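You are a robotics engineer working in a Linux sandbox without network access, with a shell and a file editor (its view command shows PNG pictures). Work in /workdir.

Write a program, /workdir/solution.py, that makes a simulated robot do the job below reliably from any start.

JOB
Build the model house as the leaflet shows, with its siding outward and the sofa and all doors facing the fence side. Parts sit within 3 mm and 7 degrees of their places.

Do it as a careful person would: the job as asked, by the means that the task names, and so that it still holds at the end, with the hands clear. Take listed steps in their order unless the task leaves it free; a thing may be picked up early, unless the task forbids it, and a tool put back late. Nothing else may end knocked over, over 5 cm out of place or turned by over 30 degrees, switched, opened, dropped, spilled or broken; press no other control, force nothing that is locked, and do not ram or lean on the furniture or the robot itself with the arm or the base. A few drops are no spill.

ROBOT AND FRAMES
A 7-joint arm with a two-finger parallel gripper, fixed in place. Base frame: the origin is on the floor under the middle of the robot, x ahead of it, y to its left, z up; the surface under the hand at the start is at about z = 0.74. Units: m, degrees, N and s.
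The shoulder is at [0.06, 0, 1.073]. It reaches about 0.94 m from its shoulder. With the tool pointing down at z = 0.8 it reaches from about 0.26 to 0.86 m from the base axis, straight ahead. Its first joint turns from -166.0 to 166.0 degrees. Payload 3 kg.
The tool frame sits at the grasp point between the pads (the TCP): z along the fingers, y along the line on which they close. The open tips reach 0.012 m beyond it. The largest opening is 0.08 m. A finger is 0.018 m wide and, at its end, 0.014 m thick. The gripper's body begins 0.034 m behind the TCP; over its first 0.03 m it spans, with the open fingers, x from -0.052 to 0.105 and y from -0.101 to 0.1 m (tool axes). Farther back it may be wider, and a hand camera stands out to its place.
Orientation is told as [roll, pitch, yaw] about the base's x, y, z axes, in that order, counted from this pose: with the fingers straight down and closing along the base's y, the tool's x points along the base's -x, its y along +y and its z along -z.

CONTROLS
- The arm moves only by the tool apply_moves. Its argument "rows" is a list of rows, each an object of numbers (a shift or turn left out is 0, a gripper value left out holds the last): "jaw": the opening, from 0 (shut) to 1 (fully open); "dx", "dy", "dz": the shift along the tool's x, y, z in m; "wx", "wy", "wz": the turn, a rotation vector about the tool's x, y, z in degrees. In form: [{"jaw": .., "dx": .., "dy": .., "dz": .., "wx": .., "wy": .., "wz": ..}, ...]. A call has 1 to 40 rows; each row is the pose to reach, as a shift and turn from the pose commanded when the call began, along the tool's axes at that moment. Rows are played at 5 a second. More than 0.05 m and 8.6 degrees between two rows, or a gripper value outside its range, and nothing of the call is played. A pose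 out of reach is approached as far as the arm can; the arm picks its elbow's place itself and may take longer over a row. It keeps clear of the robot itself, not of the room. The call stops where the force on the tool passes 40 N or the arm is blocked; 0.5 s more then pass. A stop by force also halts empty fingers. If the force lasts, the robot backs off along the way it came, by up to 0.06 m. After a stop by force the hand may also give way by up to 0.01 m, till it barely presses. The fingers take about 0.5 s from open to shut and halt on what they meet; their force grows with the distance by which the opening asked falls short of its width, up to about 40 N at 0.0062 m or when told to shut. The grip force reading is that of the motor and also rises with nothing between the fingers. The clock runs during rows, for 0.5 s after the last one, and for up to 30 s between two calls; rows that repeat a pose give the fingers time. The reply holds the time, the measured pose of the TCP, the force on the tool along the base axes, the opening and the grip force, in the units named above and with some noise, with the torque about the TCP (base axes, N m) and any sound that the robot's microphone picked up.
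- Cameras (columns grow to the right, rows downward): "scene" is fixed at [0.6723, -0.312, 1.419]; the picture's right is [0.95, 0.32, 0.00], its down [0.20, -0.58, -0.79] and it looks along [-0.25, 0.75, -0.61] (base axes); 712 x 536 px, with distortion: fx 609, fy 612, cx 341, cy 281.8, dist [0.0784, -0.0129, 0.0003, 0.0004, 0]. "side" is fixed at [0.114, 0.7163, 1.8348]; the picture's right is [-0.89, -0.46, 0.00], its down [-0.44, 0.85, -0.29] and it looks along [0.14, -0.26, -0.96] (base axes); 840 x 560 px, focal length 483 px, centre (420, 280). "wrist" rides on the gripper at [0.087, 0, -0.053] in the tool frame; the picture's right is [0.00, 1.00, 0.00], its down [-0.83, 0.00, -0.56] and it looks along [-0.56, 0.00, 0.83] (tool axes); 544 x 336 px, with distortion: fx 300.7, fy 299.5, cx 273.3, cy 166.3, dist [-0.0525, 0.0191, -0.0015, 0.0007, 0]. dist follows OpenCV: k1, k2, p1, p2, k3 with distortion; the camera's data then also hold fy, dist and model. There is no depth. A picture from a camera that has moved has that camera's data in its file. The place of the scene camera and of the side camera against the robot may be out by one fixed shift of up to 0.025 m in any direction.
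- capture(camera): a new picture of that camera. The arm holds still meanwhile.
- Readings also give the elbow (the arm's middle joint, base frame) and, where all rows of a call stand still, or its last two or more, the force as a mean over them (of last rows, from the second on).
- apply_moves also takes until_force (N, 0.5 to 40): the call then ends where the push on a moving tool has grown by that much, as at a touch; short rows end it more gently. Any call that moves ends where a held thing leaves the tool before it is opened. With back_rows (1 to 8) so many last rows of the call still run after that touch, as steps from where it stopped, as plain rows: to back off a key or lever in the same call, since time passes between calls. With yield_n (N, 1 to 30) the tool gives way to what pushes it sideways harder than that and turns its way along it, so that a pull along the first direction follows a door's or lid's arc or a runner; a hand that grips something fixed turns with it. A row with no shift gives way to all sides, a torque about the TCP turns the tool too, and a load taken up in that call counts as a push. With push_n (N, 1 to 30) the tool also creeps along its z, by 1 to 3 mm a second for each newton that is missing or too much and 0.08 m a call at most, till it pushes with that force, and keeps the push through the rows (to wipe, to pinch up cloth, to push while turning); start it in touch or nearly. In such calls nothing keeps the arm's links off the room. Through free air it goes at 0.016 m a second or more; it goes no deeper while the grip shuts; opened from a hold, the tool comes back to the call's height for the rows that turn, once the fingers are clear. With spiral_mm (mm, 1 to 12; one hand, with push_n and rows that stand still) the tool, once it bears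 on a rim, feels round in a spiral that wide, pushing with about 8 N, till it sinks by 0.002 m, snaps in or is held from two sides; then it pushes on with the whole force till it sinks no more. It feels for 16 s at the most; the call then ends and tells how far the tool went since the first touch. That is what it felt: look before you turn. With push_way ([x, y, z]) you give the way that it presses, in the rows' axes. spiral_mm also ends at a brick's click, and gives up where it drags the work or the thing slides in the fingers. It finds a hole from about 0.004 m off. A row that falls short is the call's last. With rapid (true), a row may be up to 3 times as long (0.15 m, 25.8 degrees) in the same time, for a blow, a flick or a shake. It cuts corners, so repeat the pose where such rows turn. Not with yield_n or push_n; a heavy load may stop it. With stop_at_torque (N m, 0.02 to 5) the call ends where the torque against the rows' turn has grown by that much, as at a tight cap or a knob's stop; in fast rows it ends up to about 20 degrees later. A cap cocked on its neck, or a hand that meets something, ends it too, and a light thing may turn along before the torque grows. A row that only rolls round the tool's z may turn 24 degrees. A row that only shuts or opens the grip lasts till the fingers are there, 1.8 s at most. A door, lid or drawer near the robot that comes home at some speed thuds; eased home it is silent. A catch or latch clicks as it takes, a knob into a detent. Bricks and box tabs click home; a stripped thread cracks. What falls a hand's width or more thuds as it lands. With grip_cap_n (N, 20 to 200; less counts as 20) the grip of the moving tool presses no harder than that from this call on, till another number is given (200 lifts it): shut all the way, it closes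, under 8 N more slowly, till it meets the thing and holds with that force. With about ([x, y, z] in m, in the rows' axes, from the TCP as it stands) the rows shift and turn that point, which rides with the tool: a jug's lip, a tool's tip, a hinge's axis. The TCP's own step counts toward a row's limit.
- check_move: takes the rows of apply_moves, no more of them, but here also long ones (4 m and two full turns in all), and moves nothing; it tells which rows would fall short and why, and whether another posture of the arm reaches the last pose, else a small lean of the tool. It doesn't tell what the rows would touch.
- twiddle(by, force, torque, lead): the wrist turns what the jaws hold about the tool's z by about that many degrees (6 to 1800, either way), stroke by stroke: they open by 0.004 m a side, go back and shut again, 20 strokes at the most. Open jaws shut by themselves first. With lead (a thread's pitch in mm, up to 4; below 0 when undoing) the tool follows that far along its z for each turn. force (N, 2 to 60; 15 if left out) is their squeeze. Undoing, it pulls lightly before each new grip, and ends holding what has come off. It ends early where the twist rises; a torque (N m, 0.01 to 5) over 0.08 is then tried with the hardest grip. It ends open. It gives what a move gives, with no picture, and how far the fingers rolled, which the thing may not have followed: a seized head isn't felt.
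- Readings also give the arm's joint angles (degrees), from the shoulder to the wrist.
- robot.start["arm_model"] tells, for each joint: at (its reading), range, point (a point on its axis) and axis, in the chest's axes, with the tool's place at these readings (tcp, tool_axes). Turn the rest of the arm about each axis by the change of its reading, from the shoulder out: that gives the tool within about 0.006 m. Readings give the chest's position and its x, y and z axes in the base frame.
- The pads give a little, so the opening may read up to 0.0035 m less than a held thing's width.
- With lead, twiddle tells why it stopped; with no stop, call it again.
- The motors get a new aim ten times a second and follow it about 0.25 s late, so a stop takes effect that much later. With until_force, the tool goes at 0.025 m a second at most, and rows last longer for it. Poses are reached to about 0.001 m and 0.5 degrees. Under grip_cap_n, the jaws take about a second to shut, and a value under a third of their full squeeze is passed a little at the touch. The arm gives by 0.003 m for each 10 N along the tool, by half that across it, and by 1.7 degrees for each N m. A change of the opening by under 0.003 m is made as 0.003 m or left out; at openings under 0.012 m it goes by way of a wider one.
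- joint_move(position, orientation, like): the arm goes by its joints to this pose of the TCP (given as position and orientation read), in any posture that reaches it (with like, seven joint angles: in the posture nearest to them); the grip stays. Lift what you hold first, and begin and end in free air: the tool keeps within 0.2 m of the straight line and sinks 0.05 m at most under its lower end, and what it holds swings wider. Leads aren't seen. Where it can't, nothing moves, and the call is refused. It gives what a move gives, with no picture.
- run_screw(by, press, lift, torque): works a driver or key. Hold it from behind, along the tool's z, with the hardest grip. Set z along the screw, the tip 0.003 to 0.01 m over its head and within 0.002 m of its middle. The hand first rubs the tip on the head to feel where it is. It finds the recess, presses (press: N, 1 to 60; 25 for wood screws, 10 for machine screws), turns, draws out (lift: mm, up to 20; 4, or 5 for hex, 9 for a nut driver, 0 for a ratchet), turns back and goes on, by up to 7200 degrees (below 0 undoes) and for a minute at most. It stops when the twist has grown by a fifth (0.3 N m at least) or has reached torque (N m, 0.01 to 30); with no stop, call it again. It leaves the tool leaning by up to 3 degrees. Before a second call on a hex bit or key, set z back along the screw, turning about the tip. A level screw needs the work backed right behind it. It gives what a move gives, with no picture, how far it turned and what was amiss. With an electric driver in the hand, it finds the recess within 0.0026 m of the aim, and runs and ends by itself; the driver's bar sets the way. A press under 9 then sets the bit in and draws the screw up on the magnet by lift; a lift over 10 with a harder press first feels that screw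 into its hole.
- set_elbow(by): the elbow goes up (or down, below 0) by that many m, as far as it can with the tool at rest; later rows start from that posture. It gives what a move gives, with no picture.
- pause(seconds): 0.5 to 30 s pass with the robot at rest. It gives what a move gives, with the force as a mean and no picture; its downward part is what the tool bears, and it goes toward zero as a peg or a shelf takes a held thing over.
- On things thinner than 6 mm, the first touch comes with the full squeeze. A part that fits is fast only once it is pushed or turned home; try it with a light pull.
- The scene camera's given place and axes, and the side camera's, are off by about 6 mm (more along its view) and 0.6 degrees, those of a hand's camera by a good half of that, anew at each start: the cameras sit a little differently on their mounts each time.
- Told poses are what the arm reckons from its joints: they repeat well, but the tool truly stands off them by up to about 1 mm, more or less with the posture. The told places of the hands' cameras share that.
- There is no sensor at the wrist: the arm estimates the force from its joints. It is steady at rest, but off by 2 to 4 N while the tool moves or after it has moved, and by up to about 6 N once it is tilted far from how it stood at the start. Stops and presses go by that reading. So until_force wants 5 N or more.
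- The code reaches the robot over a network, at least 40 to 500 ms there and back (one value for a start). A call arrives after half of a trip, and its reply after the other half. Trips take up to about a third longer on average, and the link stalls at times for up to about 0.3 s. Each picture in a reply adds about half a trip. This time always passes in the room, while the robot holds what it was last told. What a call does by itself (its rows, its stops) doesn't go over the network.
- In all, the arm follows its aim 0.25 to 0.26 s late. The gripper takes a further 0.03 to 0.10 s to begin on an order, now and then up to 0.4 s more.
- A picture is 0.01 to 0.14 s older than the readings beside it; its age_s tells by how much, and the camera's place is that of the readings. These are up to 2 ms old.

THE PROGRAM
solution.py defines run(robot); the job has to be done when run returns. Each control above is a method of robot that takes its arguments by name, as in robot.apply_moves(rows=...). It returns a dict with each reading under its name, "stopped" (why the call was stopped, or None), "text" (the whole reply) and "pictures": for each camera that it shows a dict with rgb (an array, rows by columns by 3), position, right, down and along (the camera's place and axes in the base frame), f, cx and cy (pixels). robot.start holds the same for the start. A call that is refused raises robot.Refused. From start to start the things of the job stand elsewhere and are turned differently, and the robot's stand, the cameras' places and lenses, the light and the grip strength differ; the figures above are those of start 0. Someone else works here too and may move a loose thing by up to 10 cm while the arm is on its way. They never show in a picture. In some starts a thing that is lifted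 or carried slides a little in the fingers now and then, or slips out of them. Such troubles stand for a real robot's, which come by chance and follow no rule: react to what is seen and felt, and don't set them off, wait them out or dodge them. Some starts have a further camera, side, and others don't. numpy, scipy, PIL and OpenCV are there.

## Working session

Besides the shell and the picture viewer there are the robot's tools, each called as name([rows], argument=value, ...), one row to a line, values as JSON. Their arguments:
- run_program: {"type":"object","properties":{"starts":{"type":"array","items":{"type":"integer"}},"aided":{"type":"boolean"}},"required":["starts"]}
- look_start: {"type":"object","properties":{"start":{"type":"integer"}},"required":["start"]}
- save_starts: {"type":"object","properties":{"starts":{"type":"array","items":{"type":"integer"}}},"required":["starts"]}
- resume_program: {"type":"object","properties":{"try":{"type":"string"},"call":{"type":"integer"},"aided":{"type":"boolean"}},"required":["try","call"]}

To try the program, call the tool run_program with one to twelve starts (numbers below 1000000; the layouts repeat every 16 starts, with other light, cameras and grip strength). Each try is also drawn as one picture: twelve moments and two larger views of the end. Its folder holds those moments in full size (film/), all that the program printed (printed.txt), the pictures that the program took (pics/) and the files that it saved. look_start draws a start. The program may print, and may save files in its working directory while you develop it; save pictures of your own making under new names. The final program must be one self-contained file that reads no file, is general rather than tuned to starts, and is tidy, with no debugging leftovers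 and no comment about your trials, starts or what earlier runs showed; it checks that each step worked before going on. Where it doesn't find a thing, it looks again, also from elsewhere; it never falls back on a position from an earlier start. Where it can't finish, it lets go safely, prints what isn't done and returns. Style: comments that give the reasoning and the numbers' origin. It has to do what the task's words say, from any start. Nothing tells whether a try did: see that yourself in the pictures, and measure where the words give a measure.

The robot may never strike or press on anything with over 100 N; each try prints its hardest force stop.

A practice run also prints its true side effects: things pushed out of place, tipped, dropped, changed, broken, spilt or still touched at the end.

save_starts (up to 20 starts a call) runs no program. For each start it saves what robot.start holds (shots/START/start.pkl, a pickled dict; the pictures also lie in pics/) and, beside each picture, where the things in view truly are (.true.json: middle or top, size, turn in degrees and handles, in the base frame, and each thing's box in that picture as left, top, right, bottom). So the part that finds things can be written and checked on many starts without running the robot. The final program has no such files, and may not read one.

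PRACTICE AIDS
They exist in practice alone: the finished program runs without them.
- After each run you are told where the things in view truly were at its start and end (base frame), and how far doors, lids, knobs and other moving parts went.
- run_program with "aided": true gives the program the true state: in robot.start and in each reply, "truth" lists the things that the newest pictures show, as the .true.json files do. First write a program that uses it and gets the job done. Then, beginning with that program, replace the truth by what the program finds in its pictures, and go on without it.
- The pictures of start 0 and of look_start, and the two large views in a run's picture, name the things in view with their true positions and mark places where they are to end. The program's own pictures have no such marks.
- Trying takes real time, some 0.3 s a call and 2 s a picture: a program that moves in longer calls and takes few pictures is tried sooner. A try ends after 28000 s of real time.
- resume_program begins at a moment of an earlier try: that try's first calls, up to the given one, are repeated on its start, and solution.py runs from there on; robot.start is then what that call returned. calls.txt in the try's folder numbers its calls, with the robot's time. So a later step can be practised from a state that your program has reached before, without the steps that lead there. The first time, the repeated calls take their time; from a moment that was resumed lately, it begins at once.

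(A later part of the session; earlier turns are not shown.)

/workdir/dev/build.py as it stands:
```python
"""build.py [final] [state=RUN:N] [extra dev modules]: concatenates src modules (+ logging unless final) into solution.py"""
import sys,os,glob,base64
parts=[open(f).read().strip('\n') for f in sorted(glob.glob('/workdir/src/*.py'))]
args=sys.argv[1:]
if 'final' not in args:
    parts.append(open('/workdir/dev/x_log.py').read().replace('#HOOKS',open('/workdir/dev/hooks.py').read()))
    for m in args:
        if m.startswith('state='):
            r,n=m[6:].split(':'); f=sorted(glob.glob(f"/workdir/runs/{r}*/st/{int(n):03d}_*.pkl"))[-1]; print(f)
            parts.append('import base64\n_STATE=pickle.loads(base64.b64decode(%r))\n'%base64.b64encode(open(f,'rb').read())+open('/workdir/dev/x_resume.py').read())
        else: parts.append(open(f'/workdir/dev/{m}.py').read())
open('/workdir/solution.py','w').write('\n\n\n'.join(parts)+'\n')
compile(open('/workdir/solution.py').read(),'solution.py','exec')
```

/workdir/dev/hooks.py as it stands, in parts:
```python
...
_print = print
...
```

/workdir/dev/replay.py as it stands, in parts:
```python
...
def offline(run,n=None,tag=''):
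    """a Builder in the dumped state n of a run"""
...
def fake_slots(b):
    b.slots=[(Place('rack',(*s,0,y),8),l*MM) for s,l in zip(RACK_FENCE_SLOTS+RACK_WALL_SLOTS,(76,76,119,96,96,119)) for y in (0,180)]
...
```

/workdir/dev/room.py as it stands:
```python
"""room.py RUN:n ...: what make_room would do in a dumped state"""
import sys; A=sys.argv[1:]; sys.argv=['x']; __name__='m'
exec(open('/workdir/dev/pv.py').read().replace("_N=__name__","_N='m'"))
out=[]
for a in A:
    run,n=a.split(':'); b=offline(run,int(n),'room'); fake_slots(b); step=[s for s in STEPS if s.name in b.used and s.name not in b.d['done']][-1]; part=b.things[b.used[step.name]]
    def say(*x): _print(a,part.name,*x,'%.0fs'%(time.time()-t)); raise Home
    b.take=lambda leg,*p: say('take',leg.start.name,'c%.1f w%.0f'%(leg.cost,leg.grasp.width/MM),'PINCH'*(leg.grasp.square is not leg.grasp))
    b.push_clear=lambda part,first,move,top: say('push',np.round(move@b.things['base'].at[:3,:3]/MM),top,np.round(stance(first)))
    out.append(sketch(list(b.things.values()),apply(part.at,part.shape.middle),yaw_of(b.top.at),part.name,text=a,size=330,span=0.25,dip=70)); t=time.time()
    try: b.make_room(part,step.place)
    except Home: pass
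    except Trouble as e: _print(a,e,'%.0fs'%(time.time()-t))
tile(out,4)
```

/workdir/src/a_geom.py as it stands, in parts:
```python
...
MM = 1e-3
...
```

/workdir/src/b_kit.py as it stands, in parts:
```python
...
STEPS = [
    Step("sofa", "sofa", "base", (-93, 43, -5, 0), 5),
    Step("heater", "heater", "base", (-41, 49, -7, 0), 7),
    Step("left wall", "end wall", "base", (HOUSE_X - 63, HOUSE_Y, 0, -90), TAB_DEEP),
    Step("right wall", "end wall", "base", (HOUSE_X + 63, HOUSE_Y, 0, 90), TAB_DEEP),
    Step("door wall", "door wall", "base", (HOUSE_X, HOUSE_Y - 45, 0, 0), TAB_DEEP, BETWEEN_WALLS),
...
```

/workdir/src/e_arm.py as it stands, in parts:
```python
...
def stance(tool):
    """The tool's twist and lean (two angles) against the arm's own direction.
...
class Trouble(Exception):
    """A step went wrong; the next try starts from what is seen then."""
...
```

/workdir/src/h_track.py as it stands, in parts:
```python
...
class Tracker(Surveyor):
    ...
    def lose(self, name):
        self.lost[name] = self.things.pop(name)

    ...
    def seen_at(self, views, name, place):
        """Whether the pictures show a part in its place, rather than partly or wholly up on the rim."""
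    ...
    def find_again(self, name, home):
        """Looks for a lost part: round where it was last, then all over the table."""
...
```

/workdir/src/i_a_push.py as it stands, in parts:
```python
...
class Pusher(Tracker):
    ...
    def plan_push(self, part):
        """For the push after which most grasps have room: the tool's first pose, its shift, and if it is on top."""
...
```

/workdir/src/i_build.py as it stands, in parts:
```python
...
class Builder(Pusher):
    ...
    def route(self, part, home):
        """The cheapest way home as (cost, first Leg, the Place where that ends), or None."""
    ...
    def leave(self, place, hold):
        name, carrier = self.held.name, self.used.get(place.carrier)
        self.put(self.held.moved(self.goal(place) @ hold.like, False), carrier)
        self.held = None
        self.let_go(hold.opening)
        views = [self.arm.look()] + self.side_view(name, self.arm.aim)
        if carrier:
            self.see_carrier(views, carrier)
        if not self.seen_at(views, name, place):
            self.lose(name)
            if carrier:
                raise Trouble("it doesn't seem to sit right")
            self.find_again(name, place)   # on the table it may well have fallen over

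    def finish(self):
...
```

```bash
cd /workdir; cut -c1-200 runs/031_start222/log.txt | grep -v see_stand | head -90
```

```text
[9 340s cpu12]   trace wall 3 e0.84 p0.87 [0.574 0.311 0.782] up [ 0.04 -0.82  0.58] vs truth [-0.9 -0.6 -1. ] yaw -0.2 tilt 55
[18 370s cpu23]   trace wall 3 e0.82 p0.92 [0.574 0.311 0.782] up [ 0.04 -0.81  0.58] vs truth [-0.6 -0.4 -1.1] yaw -0.1 tilt 55
[18 370s cpu25] MAKE ROOM wall 3
[18 370s cpu31] TAKE PINCH wall 3 c11.5 w20 a0 at [38. -4. 58.] lean 15 j7 47 up [ 0.04 -0.81  0.58]
[23 400s cpu32]   see_part e0.78 p0.91 0.2 0.2 -0.2 -0.0 0.0 -0.0 vs truth [-0.5 -0.3 -1.4] yaw -0.1 tilt 55
[25 404s cpu32]   push10 ok at-end [-0.3  0.4 -0.1] F [ 1.7 -0.6  1.8]
[28 409s cpu32]   call apply_moves {'grip_cap_n': 20} stopped: stopped in row 3: the held thing left the tool; the commanded pose is now the measured one [] F [1.3, 0.7, -1.3] w 0.0 j [57.5, 47.6, -31
[28 409s cpu32] PRINT right wall: it slipped out of the fingers
[36 423s cpu42]   trace wall 3 e0.87 p0.91 [0.57  0.306 0.78 ] up [-0.   -0.87  0.49] vs truth [-0.8 -1.1 -1.3] yaw -0.1 tilt 61
[40 443s cpu42]   call set_elbow {'by': 0.2} stopped: None [] F [1.7, -1.2, -0.2] w 0.08 j [52.5, 19.4, -19.1, 118.2, 11.8, 44.1, 74.7] 
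[46 454s cpu53]   trace wall 3 e0.86 p0.92 [0.57  0.306 0.78 ] up [-0.   -0.87  0.49] vs truth [-0.8 -0.8 -1.5] yaw -0.1 tilt 61
[46 454s cpu55] MAKE ROOM wall 3
[46 454s cpu55] TAKE PINCH wall 3 c11.6 w20 a0 at [38. -4. 58.] lean 21 j7 58 up [-0.   -0.87  0.49]
[50 475s cpu56]   see_part e0.89 p0.93 0.2 0.3 0.0 0.1 0.0 0.1 vs truth [-0.9 -0.5 -1.5] yaw -0.1 tilt 61
[52 480s cpu56]   push10 ok at-end [ 0.4  0.  -0.3] F [2.9 1.  0. ]
[55 485s cpu56]   taken w 5.7 off 0.5 -4.1 2.2 -43.0 -0.1 1.9
[57 494s cpu56]   push5 STOP at-end [ 0.2 -1.2 68.9] F [2.  1.4 0.6]
[62 500s cpu56]   call set_elbow {'by': 0.2} stopped: None [] F [0.0, -1.7, -1.9] w 0.0798 j [23.0, -4.8, -46.8, 132.9, 10.8, 52.5, 76.0] 
[65 505s cpu56]   call set_elbow {'by': 0.2} stopped: None [] F [2.3, 0.0, 0.6] w 0.0798 j [27.5, -8.0, -53.1, 132.3, -6.3, 65.0, 5.0] 
[68 509s cpu56]   call set_elbow {'by': 0.2} stopped: None [] F [1.2, 0.6, 0.6] w 0.0798 j [29.2, -5.9, -57.2, 132.5, -21.4, 54.3, -68.4] 
[70 513s cpu70]   trace wall 3 e0.81 p0.85 [ 0.509 -0.219  0.778] up [-0.  0.  1.] vs truth [-0.9 -0.7 -0.9] yaw 0.1 tilt 0
[71 528s cpu70]   call set_elbow {'by': 0.2} stopped: None [] F [1.8, 0.6, -0.9] w 0.0798 j [33.1, 0.5, -60.8, 132.2, -5.9, 36.5, -156.5] 
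[75 538s cpu70]   call set_elbow {'by': 0.2} stopped: None [] F [1.6, -0.9, 0.7] w 0.0798 j [32.9, 9.4, -54.7, 137.6, 15.8, 38.2, 71.7] 
[78 542s cpu70]   call set_elbow {'by': 0.2} stopped: None [] F [2.3, 0.7, 0.1] w 0.0798 j [24.1, 2.4, -49.9, 142.5, 3.0, 37.9, -2.0] 
[82 549s cpu83]   trace wall 3 e0.77 p0.84 [ 0.509 -0.219  0.778] up [0. 0. 1.] vs truth [-0.7 -0.6 -1.2] yaw 0.0 tilt 0
[82 549s cpu83] TAKE wall 3 c0.3 w6 a256 at [ 0.  0. 53.] lean 0 j7 54 up [-0. -0.  1.]
[86 571s cpu84]   see_part e0.80 p0.89 -0.0 -0.0 0.2 0.1 0.0 0.1 vs truth [-0.8 -0.5 -1.6] yaw 0.2 tilt 0
[88 576s cpu84]   push10 ok at-end [-0.2  0.1  0.3] F [2.1 0.  1.6]
[91 581s cpu84]   taken w 6.0 off -0.1 0.0 0.3 0.0 0.0 0.0
[92 582s cpu84]   call set_elbow {'by': 0.2} stopped: None [] F [1.5, 1.1, -0.6] w 0.006 j [14.8, 20.0, -38.3, 136.6, 26.0, 30.0, 35.3] 
[94 586s cpu85]   see_held e0.84 p0.77 -0.2 -0.1 -0.0 -0.1 -0.1 -0.1  vs truth [-0.2 -0.2 -1.6] yaw -0.3 tilt 0
[96 591s cpu85]   push5 ok at-end [-0.2 -0.6  0.2] F [ 1.9 -1.1  0.9]
[97 594s cpu85]   push5 STOP at-end [ 0.1 -0.4  2.9] F [0.8 0.2 1.7]
[102 601s cpu87]   PLACED wall 3 e0.82 p0.73 0.3 -0.0 0.1 0.3 -0.1 0.2 vs truth [-0.3 -0.1 -1.5] yaw -0.3 tilt 0
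[110 619s cpu89]   PLACED sofa e0.73 p0.62 -0.8 -0.5 0.1 0.5 0.8 0.3 vs truth [-1.4 -0.2 -1.4] yaw 0.8 tilt 0
[110 619s cpu90]   NOT PLACED heater e0.21 p0.21 -0.0 -1.0 4.3 -10.1 -0.3 0.1 vs truth [-24.3 -15.4  10. ] yaw -0.0 tilt 90
[119 641s cpu104]   trace heater e0.84 p0.63 [0.595 0.324 0.768] up [-0.24 -0.97  0.  ] vs truth [-1.  -1.4 -0.5] yaw -0.0 tilt 90
[128 674s cpu117]   trace heater e0.81 p0.63 [0.596 0.325 0.768] up [-0.18 -0.98  0.01] vs truth [-0.8 -1.1 -1.1] yaw -0.0 tilt 90
[128 674s cpu151] TAKE heater c5.9 w18 a80 at [-10.   0.  30.] lean -10 j7 -46 up [-0.18 -0.98  0.01]
[133 716s cpu151]   see_part e0.80 p0.65 0.3 0.3 -0.1 -0.0 0.1 0.0 vs truth [-0.8 -1.3 -1.5] yaw -0.0 tilt 90
[135 721s cpu151]   push10 ok at-end [0.2 0.4 0. ] F [1.9 0.2 2.1]
[138 725s cpu151]   taken w 16.5 off 0.5 0.0 0.0 0.0 0.0 0.0
[138 725s cpu151]   TO None [500. -70.] up [ 0.87  0.   -0.5 ] lean 30
[141 733s cpu152]   see_held e0.44 p0.51 -0.8 -0.0 0.0 -0.0 0.4 -0.1  vs truth [-1.2 -0.2 -0.6] yaw 0.0 tilt 121
[143 738s cpu152]   push5 ok at-end [ 0.3 -0.3  0.1] F [1.5 0.3 1.7]
[144 740s cpu152]   push5 STOP at-end [-0.1  0.3  2.5] F [1.5 0.6 3.2]
[148 745s cpu152]   call set_elbow {'by': 0.2} stopped: None [] F [1.9, -0.7, -0.1] w 0.0245 j [-20.3, 22.0, -14.6, 132.1, 63.8, 39.1, 45.8] 
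[151 754s cpu153]   PLACED heater e0.37 p0.59 -1.0 -0.9 2.5 -1.0 -0.0 -0.4 vs truth [-1.1 -0.4  5.5] yaw -0.0 tilt 90
[151 754s cpu168] TAKE heater c0.4 w18 a111 at [3. 0. 9.] lean -0 j7 -73 up [-0.87 -0.   -0.5 ]
[156 780s cpu168]   see_part e0.31 p0.51 -0.4 -0.7 1.0 -1.3 -0.0 -0.8 vs truth [0.2 0.4 5.5] yaw 0.0 tilt 90
[156 780s cpu168] PRINT heater: it isn't where it was
[164 797s cpu179]   trace heater e0.57 p0.61 [ 0.507 -0.249  0.748] up [-1.   -0.06  0.03] vs truth [-0.5 -0.  -0.8] yaw -0.0 tilt 90
[173 828s cpu189]   trace heater e0.59 p0.57 [ 0.507 -0.249  0.748] up [-1.   -0.04  0.01] vs truth [-0.5 -0.2 -1.4] yaw 0.0 tilt 90
[173 828s cpu203] TAKE heater c5.5 w18 a89 at [-8.  0. 30.] lean -20 j7 -126 up [-1.  0. -0.]
[178 862s cpu203]   see_part e0.61 p0.56 0.0 0.0 0.1 0.1 -0.1 0.0 vs truth [-0.7 -0.3 -1.3] yaw -0.0 tilt 90
[180 867s cpu203]   push10 ok at-end [-0.1  0.3 -0.2] F [ 1.5 -0.2  1.4]
[183 871s cpu203]   taken w 16.8 off 0.1 0.0 -0.2 -0.0 0.2 0.0
[183 871s cpu204]   TO None [500. -70.] up [0.28 0.   0.96] lean 54
[185 876s cpu204]   see_held e0.36 p0.58 -0.0 0.1 0.1 0.0 0.0 0.1  vs truth [-0.4  1.2  0.1] yaw 0.0 tilt 16
[187 881s cpu204]   push5 ok at-end [-0.5 -0.1 -0.4] F [ 0.2 -0.1  3.5]
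[188 883s cpu204]   push5 STOP at-end [-0.5 -0.3  3. ] F [0.7 0.4 4. ]
[193 890s cpu205]   NOT PLACED heater e0.11 p0.51 -2.5 2.8 -0.4 -0.6 0.2 0.3 vs truth [-2.6  6.1  1.4] yaw 0.0 tilt 0
[201 906s cpu215]   trace heater e0.44 p0.76 [ 0.51  -0.254  0.761] up [-0.03  0.05  1.  ] vs truth [ 0.2  0.3 -2. ] yaw 0.0 tilt 0
[210 936s cpu223]   trace heater e0.52 p0.69 [ 0.509 -0.254  0.763] up [-0.02 -0.    1.  ] vs truth [-0.8  0.3 -0.1] yaw 0.0 tilt 0
[210 936s cpu224] TAKE heater c1.0 w18 a96 at [-5.  0. 34.] lean 0 j7 2 up [-0. -0.  1.]
[214 955s cpu224]   call set_elbow {'by': 0.2} stopped: None [] F [1.1, -0.9, 0.3] w 0.0795 j [17.6, 19.5, -41.7, 133.2, 16.1, 33.8, 85.2] 
[216 958s cpu224]   see_part e0.50 p0.64 -0.1 -0.1 0.1 -0.0 0.1 -0.6 vs truth [-0.6  0.3 -0.6] yaw -0.0 tilt 0
[218 963s cpu224]   push10 ok at-end [0.2 0.4 0. ] F [1.3 0.7 1.1]
[221 968s cpu224]   taken w 17.5 off -0.1 0.0 0.0 0.0 0.4 0.0
[223 973s cpu225]   see_held e0.47 p0.26 0.7 -0.0 0.1 -0.0 0.0 0.0  vs truth [-0.4 -0.5 -1.7] yaw 0.0 tilt 0
[225 977s cpu225]   push5 ok at-end [0.2 0.1 0.2] F [0.6 1.2 3. ]
[226 980s cpu225]   push5 ok at-end [-0.1 -0.3  2. ] F [ 0.7 -0.4  6.3]
[231 988s cpu226]   PLACED heater e0.57 p0.56 -0.5 -0.1 -0.4 -0.1 -0.3 -0.3 vs truth [-0.3  0.2 -1.4] yaw -0.0 tilt 0
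[231 988s cpu229]   PLACED wall 2 e0.82 p0.61 0.5 0.1 -0.1 -0.3 -0.1 -0.0 vs truth [-1.2 -0.1 -2. ] yaw 0.5 tilt 0
[231 988s cpu231]   PLACED wall 3 e0.74 p0.74 -0.3 -0.2 -0.1 0.2 -0.0 0.0 vs truth [-0.7 -0.1 -1.7] yaw -0.5 tilt 0
[232 996s cpu231] DONE 4 MB 426
[232 996s cpu231] END
```

View /workdir/runs/031_start222/film.png

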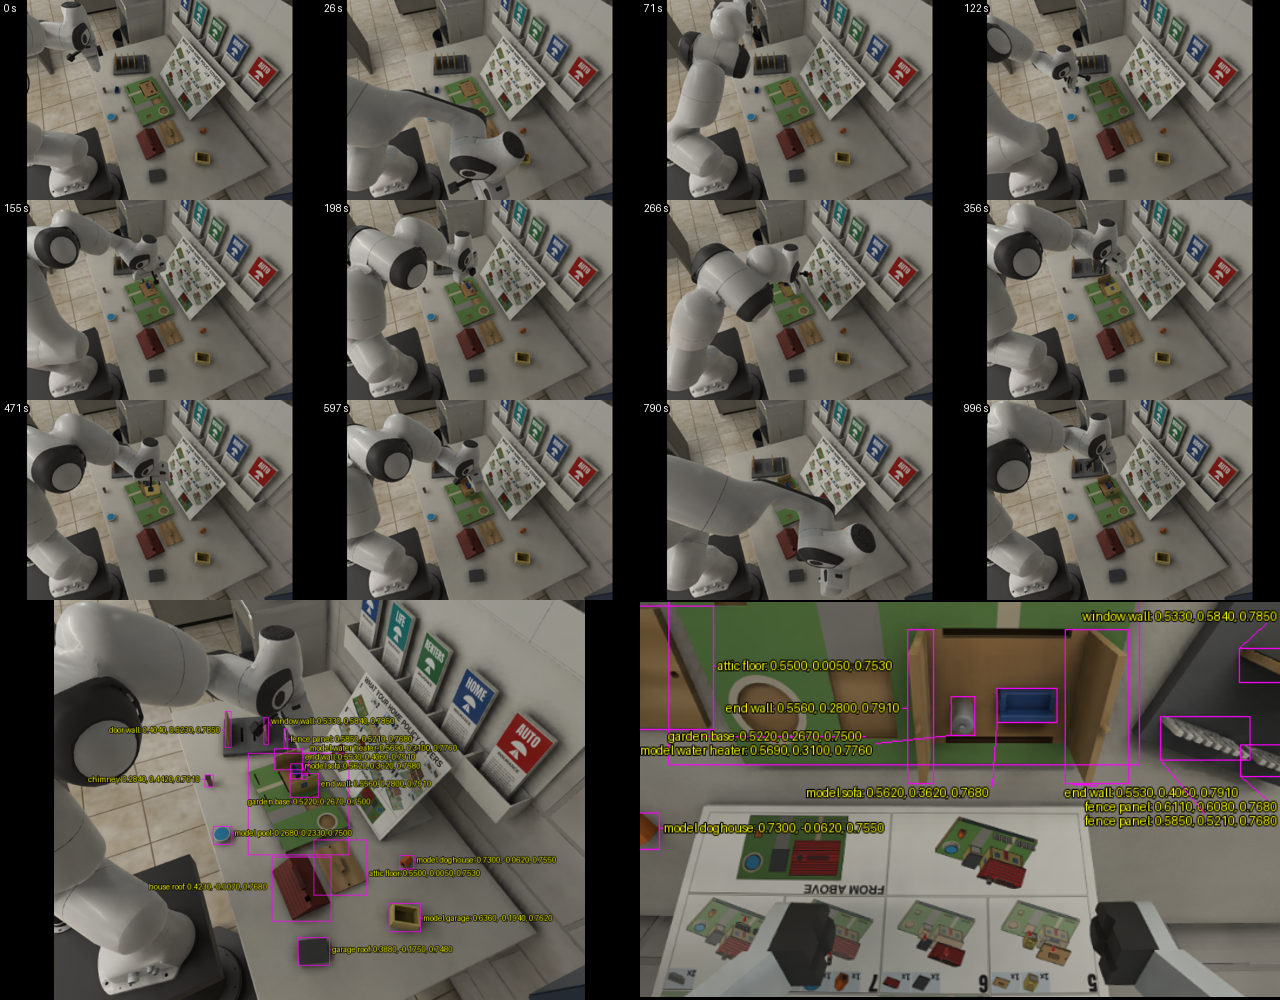

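```bash
cd /workdir && PYTHONPATH=. python - <<'E'
from dev.ed import *
sub('src/i_build.py','''        if not self.seen_at(views, name, place):
            self.lose(name)
            if carrier:
                raise Trouble("it doesn't seem to sit right")
            self.find_again(name, place)   # on the table it may well have fallen over
''','''        if not (np.allclose(place.rest, place.settled) and self.seen_at(views, name, place)):
            self.lose(name)
            if carrier:
                raise Trouble("it doesn't seem to sit right")
            self.find_again(name, place)   # on the table it may well have fallen over, or was meant to
''')
E
grep -E "TAKE|PRINT|PLACED|trace|PUSH|MAKE|PULLED|TEST DROP|GAVE" runs/027_start214/log.txt | cut -c1-200 | tail -32; ls runs/027_start214/st | grep -E "room|push"
```

```text
[329 817s cpu179]   PLACED garage roof e0.37 p0.66 -1.4 1.6 0.7 0.6 1.3 -2.5 
[329 817s cpu184] TAKE garage roof c1.3 w54 a147 at [0. 0. 9.] lean 10 j7 70 up [ 0.   -0.34  0.94]
[336 843s cpu185] PRINT garage roof: it isn't where it was
[344 858s cpu201]   trace garage roof e0.83 p0.67 [0.361 0.403 0.748] up [-0.02  0.01  1.  ] 
[353 894s cpu215]   trace garage roof e0.83 p0.61 [0.361 0.403 0.748] up [ 0.01 -0.01  1.  ] 
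[353 894s cpu216] TAKE garage roof c1.8 w72 a144 at [ 0.  0. 11.] lean 10 j7 6 up [ 0. -0.  1.]
[373 950s cpu220]   PLACED garage roof e0.86 p0.66 -0.5 0.3 0.4 0.3 -0.0 -0.1 
[381 967s cpu225]   PLACED attic floor e0.81 p0.76 -0.3 -0.3 0.0 -0.3 -0.0 -0.1 
[381 967s cpu228]   PLACED garage roof e0.83 p0.53 0.3 -0.4 1.0 -0.4 0.5 -0.4 
[381 967s cpu229] TAKE house roof c1.2 w12 a224 at [-8.  0. 54.] lean -0 j7 6 up [0. 0. 1.]
[400 1016s cpu234]   PLACED house roof e0.71 p0.80 -0.4 -0.5 0.8 -1.4 0.5 -0.7 
[400 1016s cpu235] TAKE pool c2.4 w50 a72 at [ 0.  0. 20.] lean -0 j7 -3 up [0. 0. 1.]
[423 1068s cpu239]   PLACED pool e0.88 p0.76 -0.5 -0.1 0.1 0.3 0.2 1.1 
[423 1068s cpu241] TAKE doghouse c1.1 w28 a256 at [ 0.  0. 19.] lean -0 j7 -141 up [0. 0. 1.]
[434 1094s cpu242] PRINT doghouse: it slipped out of the fingers
[442 1112s cpu257]   trace doghouse e0.79 p0.46 [0.81  0.009 0.754] up [-0.  1. -0.] 
[446 1135s cpu266]   trace doghouse e0.88 p0.36 [0.81  0.009 0.754] up [ 0.    1.   -0.01] 
[446 1135s cpu278] PUSH doghouse by [ -8. -74.   0.] stance [ 73.  16. -18.]
[448 1161s cpu278] PRINT doghouse: the arm can't get there
[448 1161s cpu288] PUSH doghouse by [ -8. -74.   0.] stance [ 73.  16. -18.]
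[450 1174s cpu288] PRINT doghouse: the arm can't get there
[450 1174s cpu300] PUSH doghouse by [ -8. -74.   0.] stance [ 73.  16. -18.]
[452 1188s cpu300] PRINT doghouse: the arm can't get there
[452 1188s cpu309] PUSH doghouse by [ -8. -74.   0.] stance [ 73.  16. -18.]
[454 1200s cpu309] PRINT doghouse: the arm can't get there
[454 1200s cpu319] PUSH doghouse by [ -8. -74.   0.] stance [ 73.  16. -18.]
[456 1212s cpu319] PRINT doghouse: the arm can't get there
[456 1212s cpu329] PUSH doghouse by [ -8. -74.   0.] stance [ 73.  16. -18.]
[458 1224s cpu329] PRINT doghouse: the arm can't get there
[458 1224s cpu339] PUSH doghouse by [ -8. -74.   0.] stance [ 73.  16. -18.]
[460 1237s cpu339] PRINT doghouse: the arm can't get there
[460 1237s cpu339] PRINT Stopped: the doghouse couldn't be built in. Not done: doghouse, chimney, right fence, left fence
446_push.pkl
448_push.pkl
450_push.pkl
452_push.pkl
454_push.pkl
456_push.pkl
458_push.pkl
```

```bash
cd /workdir && sed -e "s/int(n),'room'/int(n),'push'/" dev/room.py > /tmp/room2.py && python /tmp/room2.py 027_start214:446; cat > /tmp/r2.py <<'E'
import sys; sys.argv=['x']; __name__='m'
exec(open('/workdir/dev/pv.py').read().replace("_N=__name__","_N='m'"))
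b=offline('027_start214',446,'push'); fake_slots(b)
step=[s for s in STEPS if s.name in b.used and s.name not in b.d['done']][-1]; part=b.things[b.used[step.name]]
r=b.route(part,step.place); _print('route',r and (r[0],r[2].carrier))
t=time.time(); p=b.plan_push(part); _print('push',p and (np.round(p[1]/MM),p[2],np.round(stance(p[0]))),time.time()-t)
E
python /tmp/r2.py; ls runs/027_start214/st | grep ^446
```

```text
027_start214:446 doghouse take doghouse c8.1 w29 PINCH 7s
route None
push (array([ -2., -24.,   0.]), False, array([81., 24., -4.])) 20.147015810012817
446_do_doghouse.pkl
446_push.pkl
446_trace.pkl
```

```bash
cd /workdir && echo "FAIR_PINCH = 0" > dev/x_push.py && python dev/build.py state=027_start214:446 x_one x_push
```

```text
/workdir/runs/027_start214/st/446_trace.pkl
```

resume_program(try="027_start214", call=446, aided=true)

```text
start 214: the program ran to its end; ended at 1447 s after 96 calls; force stops 0; side effects: none; picture: runs/032_start214/film.png
truly, at the start (base frame, m): garden base middle [0.56, 0.282, 0.75], turned 89.0 degrees; end wall middle [0.43, 0.623, 0.789], turned -90.0 degrees; end wall middle [0.475, 0.623, 0.789], turned -90.0 degrees; window wall middle [0.52, 0.623, 0.785], turned -90.0 degrees; door wall middle [0.385, 0.623, 0.785], turned -90.0 degrees; fence panel middle [0.588, 0.669, 0.768], turned -90.0 degrees; fence panel middle [0.588, 0.579, 0.768], turned -90.0 degrees; model sofa middle [0.33, 0.476, 0.753], turned -145.0 degrees; model water heater middle [0.377, 0.317, 0.763], turned 32.0 degrees; attic floor middle [0.612, 0.014, 0.753], turned -79.0 degrees; house roof middle [0.453, 0.022, 0.768], turned -3.0 degrees; chimney middle [0.341, 0.124, 0.761], turned -30.0 degrees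; model garage middle [0.575, -0.203, 0.762], turned -51.0 degrees; garage roof middle [0.398, -0.199, 0.748], turned -172.0 degrees; model pool middle [0.351, 0.236, 0.75], turned 12.0 degrees; model doghouse middle [0.735, -0.177, 0.755], turned 125.0 degrees
truly, at the end (base frame, m): garden base middle [0.56, 0.281, 0.75], turned 89.0 degrees; end wall middle [0.523, 0.144, 0.791], turned -1.0 degrees; end wall middle [0.525, 0.271, 0.791], turned 179.0 degrees; window wall middle [0.479, 0.208, 0.787], turned -91.0 degrees; door wall middle [0.569, 0.206, 0.787], turned 89.0 degrees; fence panel middle [0.588, 0.669, 0.768], turned -90.0 degrees; fence panel middle [0.588, 0.579, 0.768], turned -90.0 degrees; model sofa middle [0.516, 0.19, 0.768], turned 89.0 degrees; model water heater middle [0.51, 0.242, 0.776], turned 13.0 degrees; attic floor middle [0.524, 0.207, 0.835], turned -91.0 degrees; house roof middle [0.524, 0.207, 0.858], turned 88.0 degrees; chimney middle [0.341, 0.124, 0.761], turned -30.0 degrees; model garage middle [0.517, 0.322, 0.777], turned 89.0 degrees; garage roof middle [0.517, 0.323, 0.8], turned -91.0 degrees; model pool middle [0.511, 0.407, 0.765], turned -92.0 degrees; model doghouse middle [0.609, 0.405, 0.77], turned 89.0 degrees
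```

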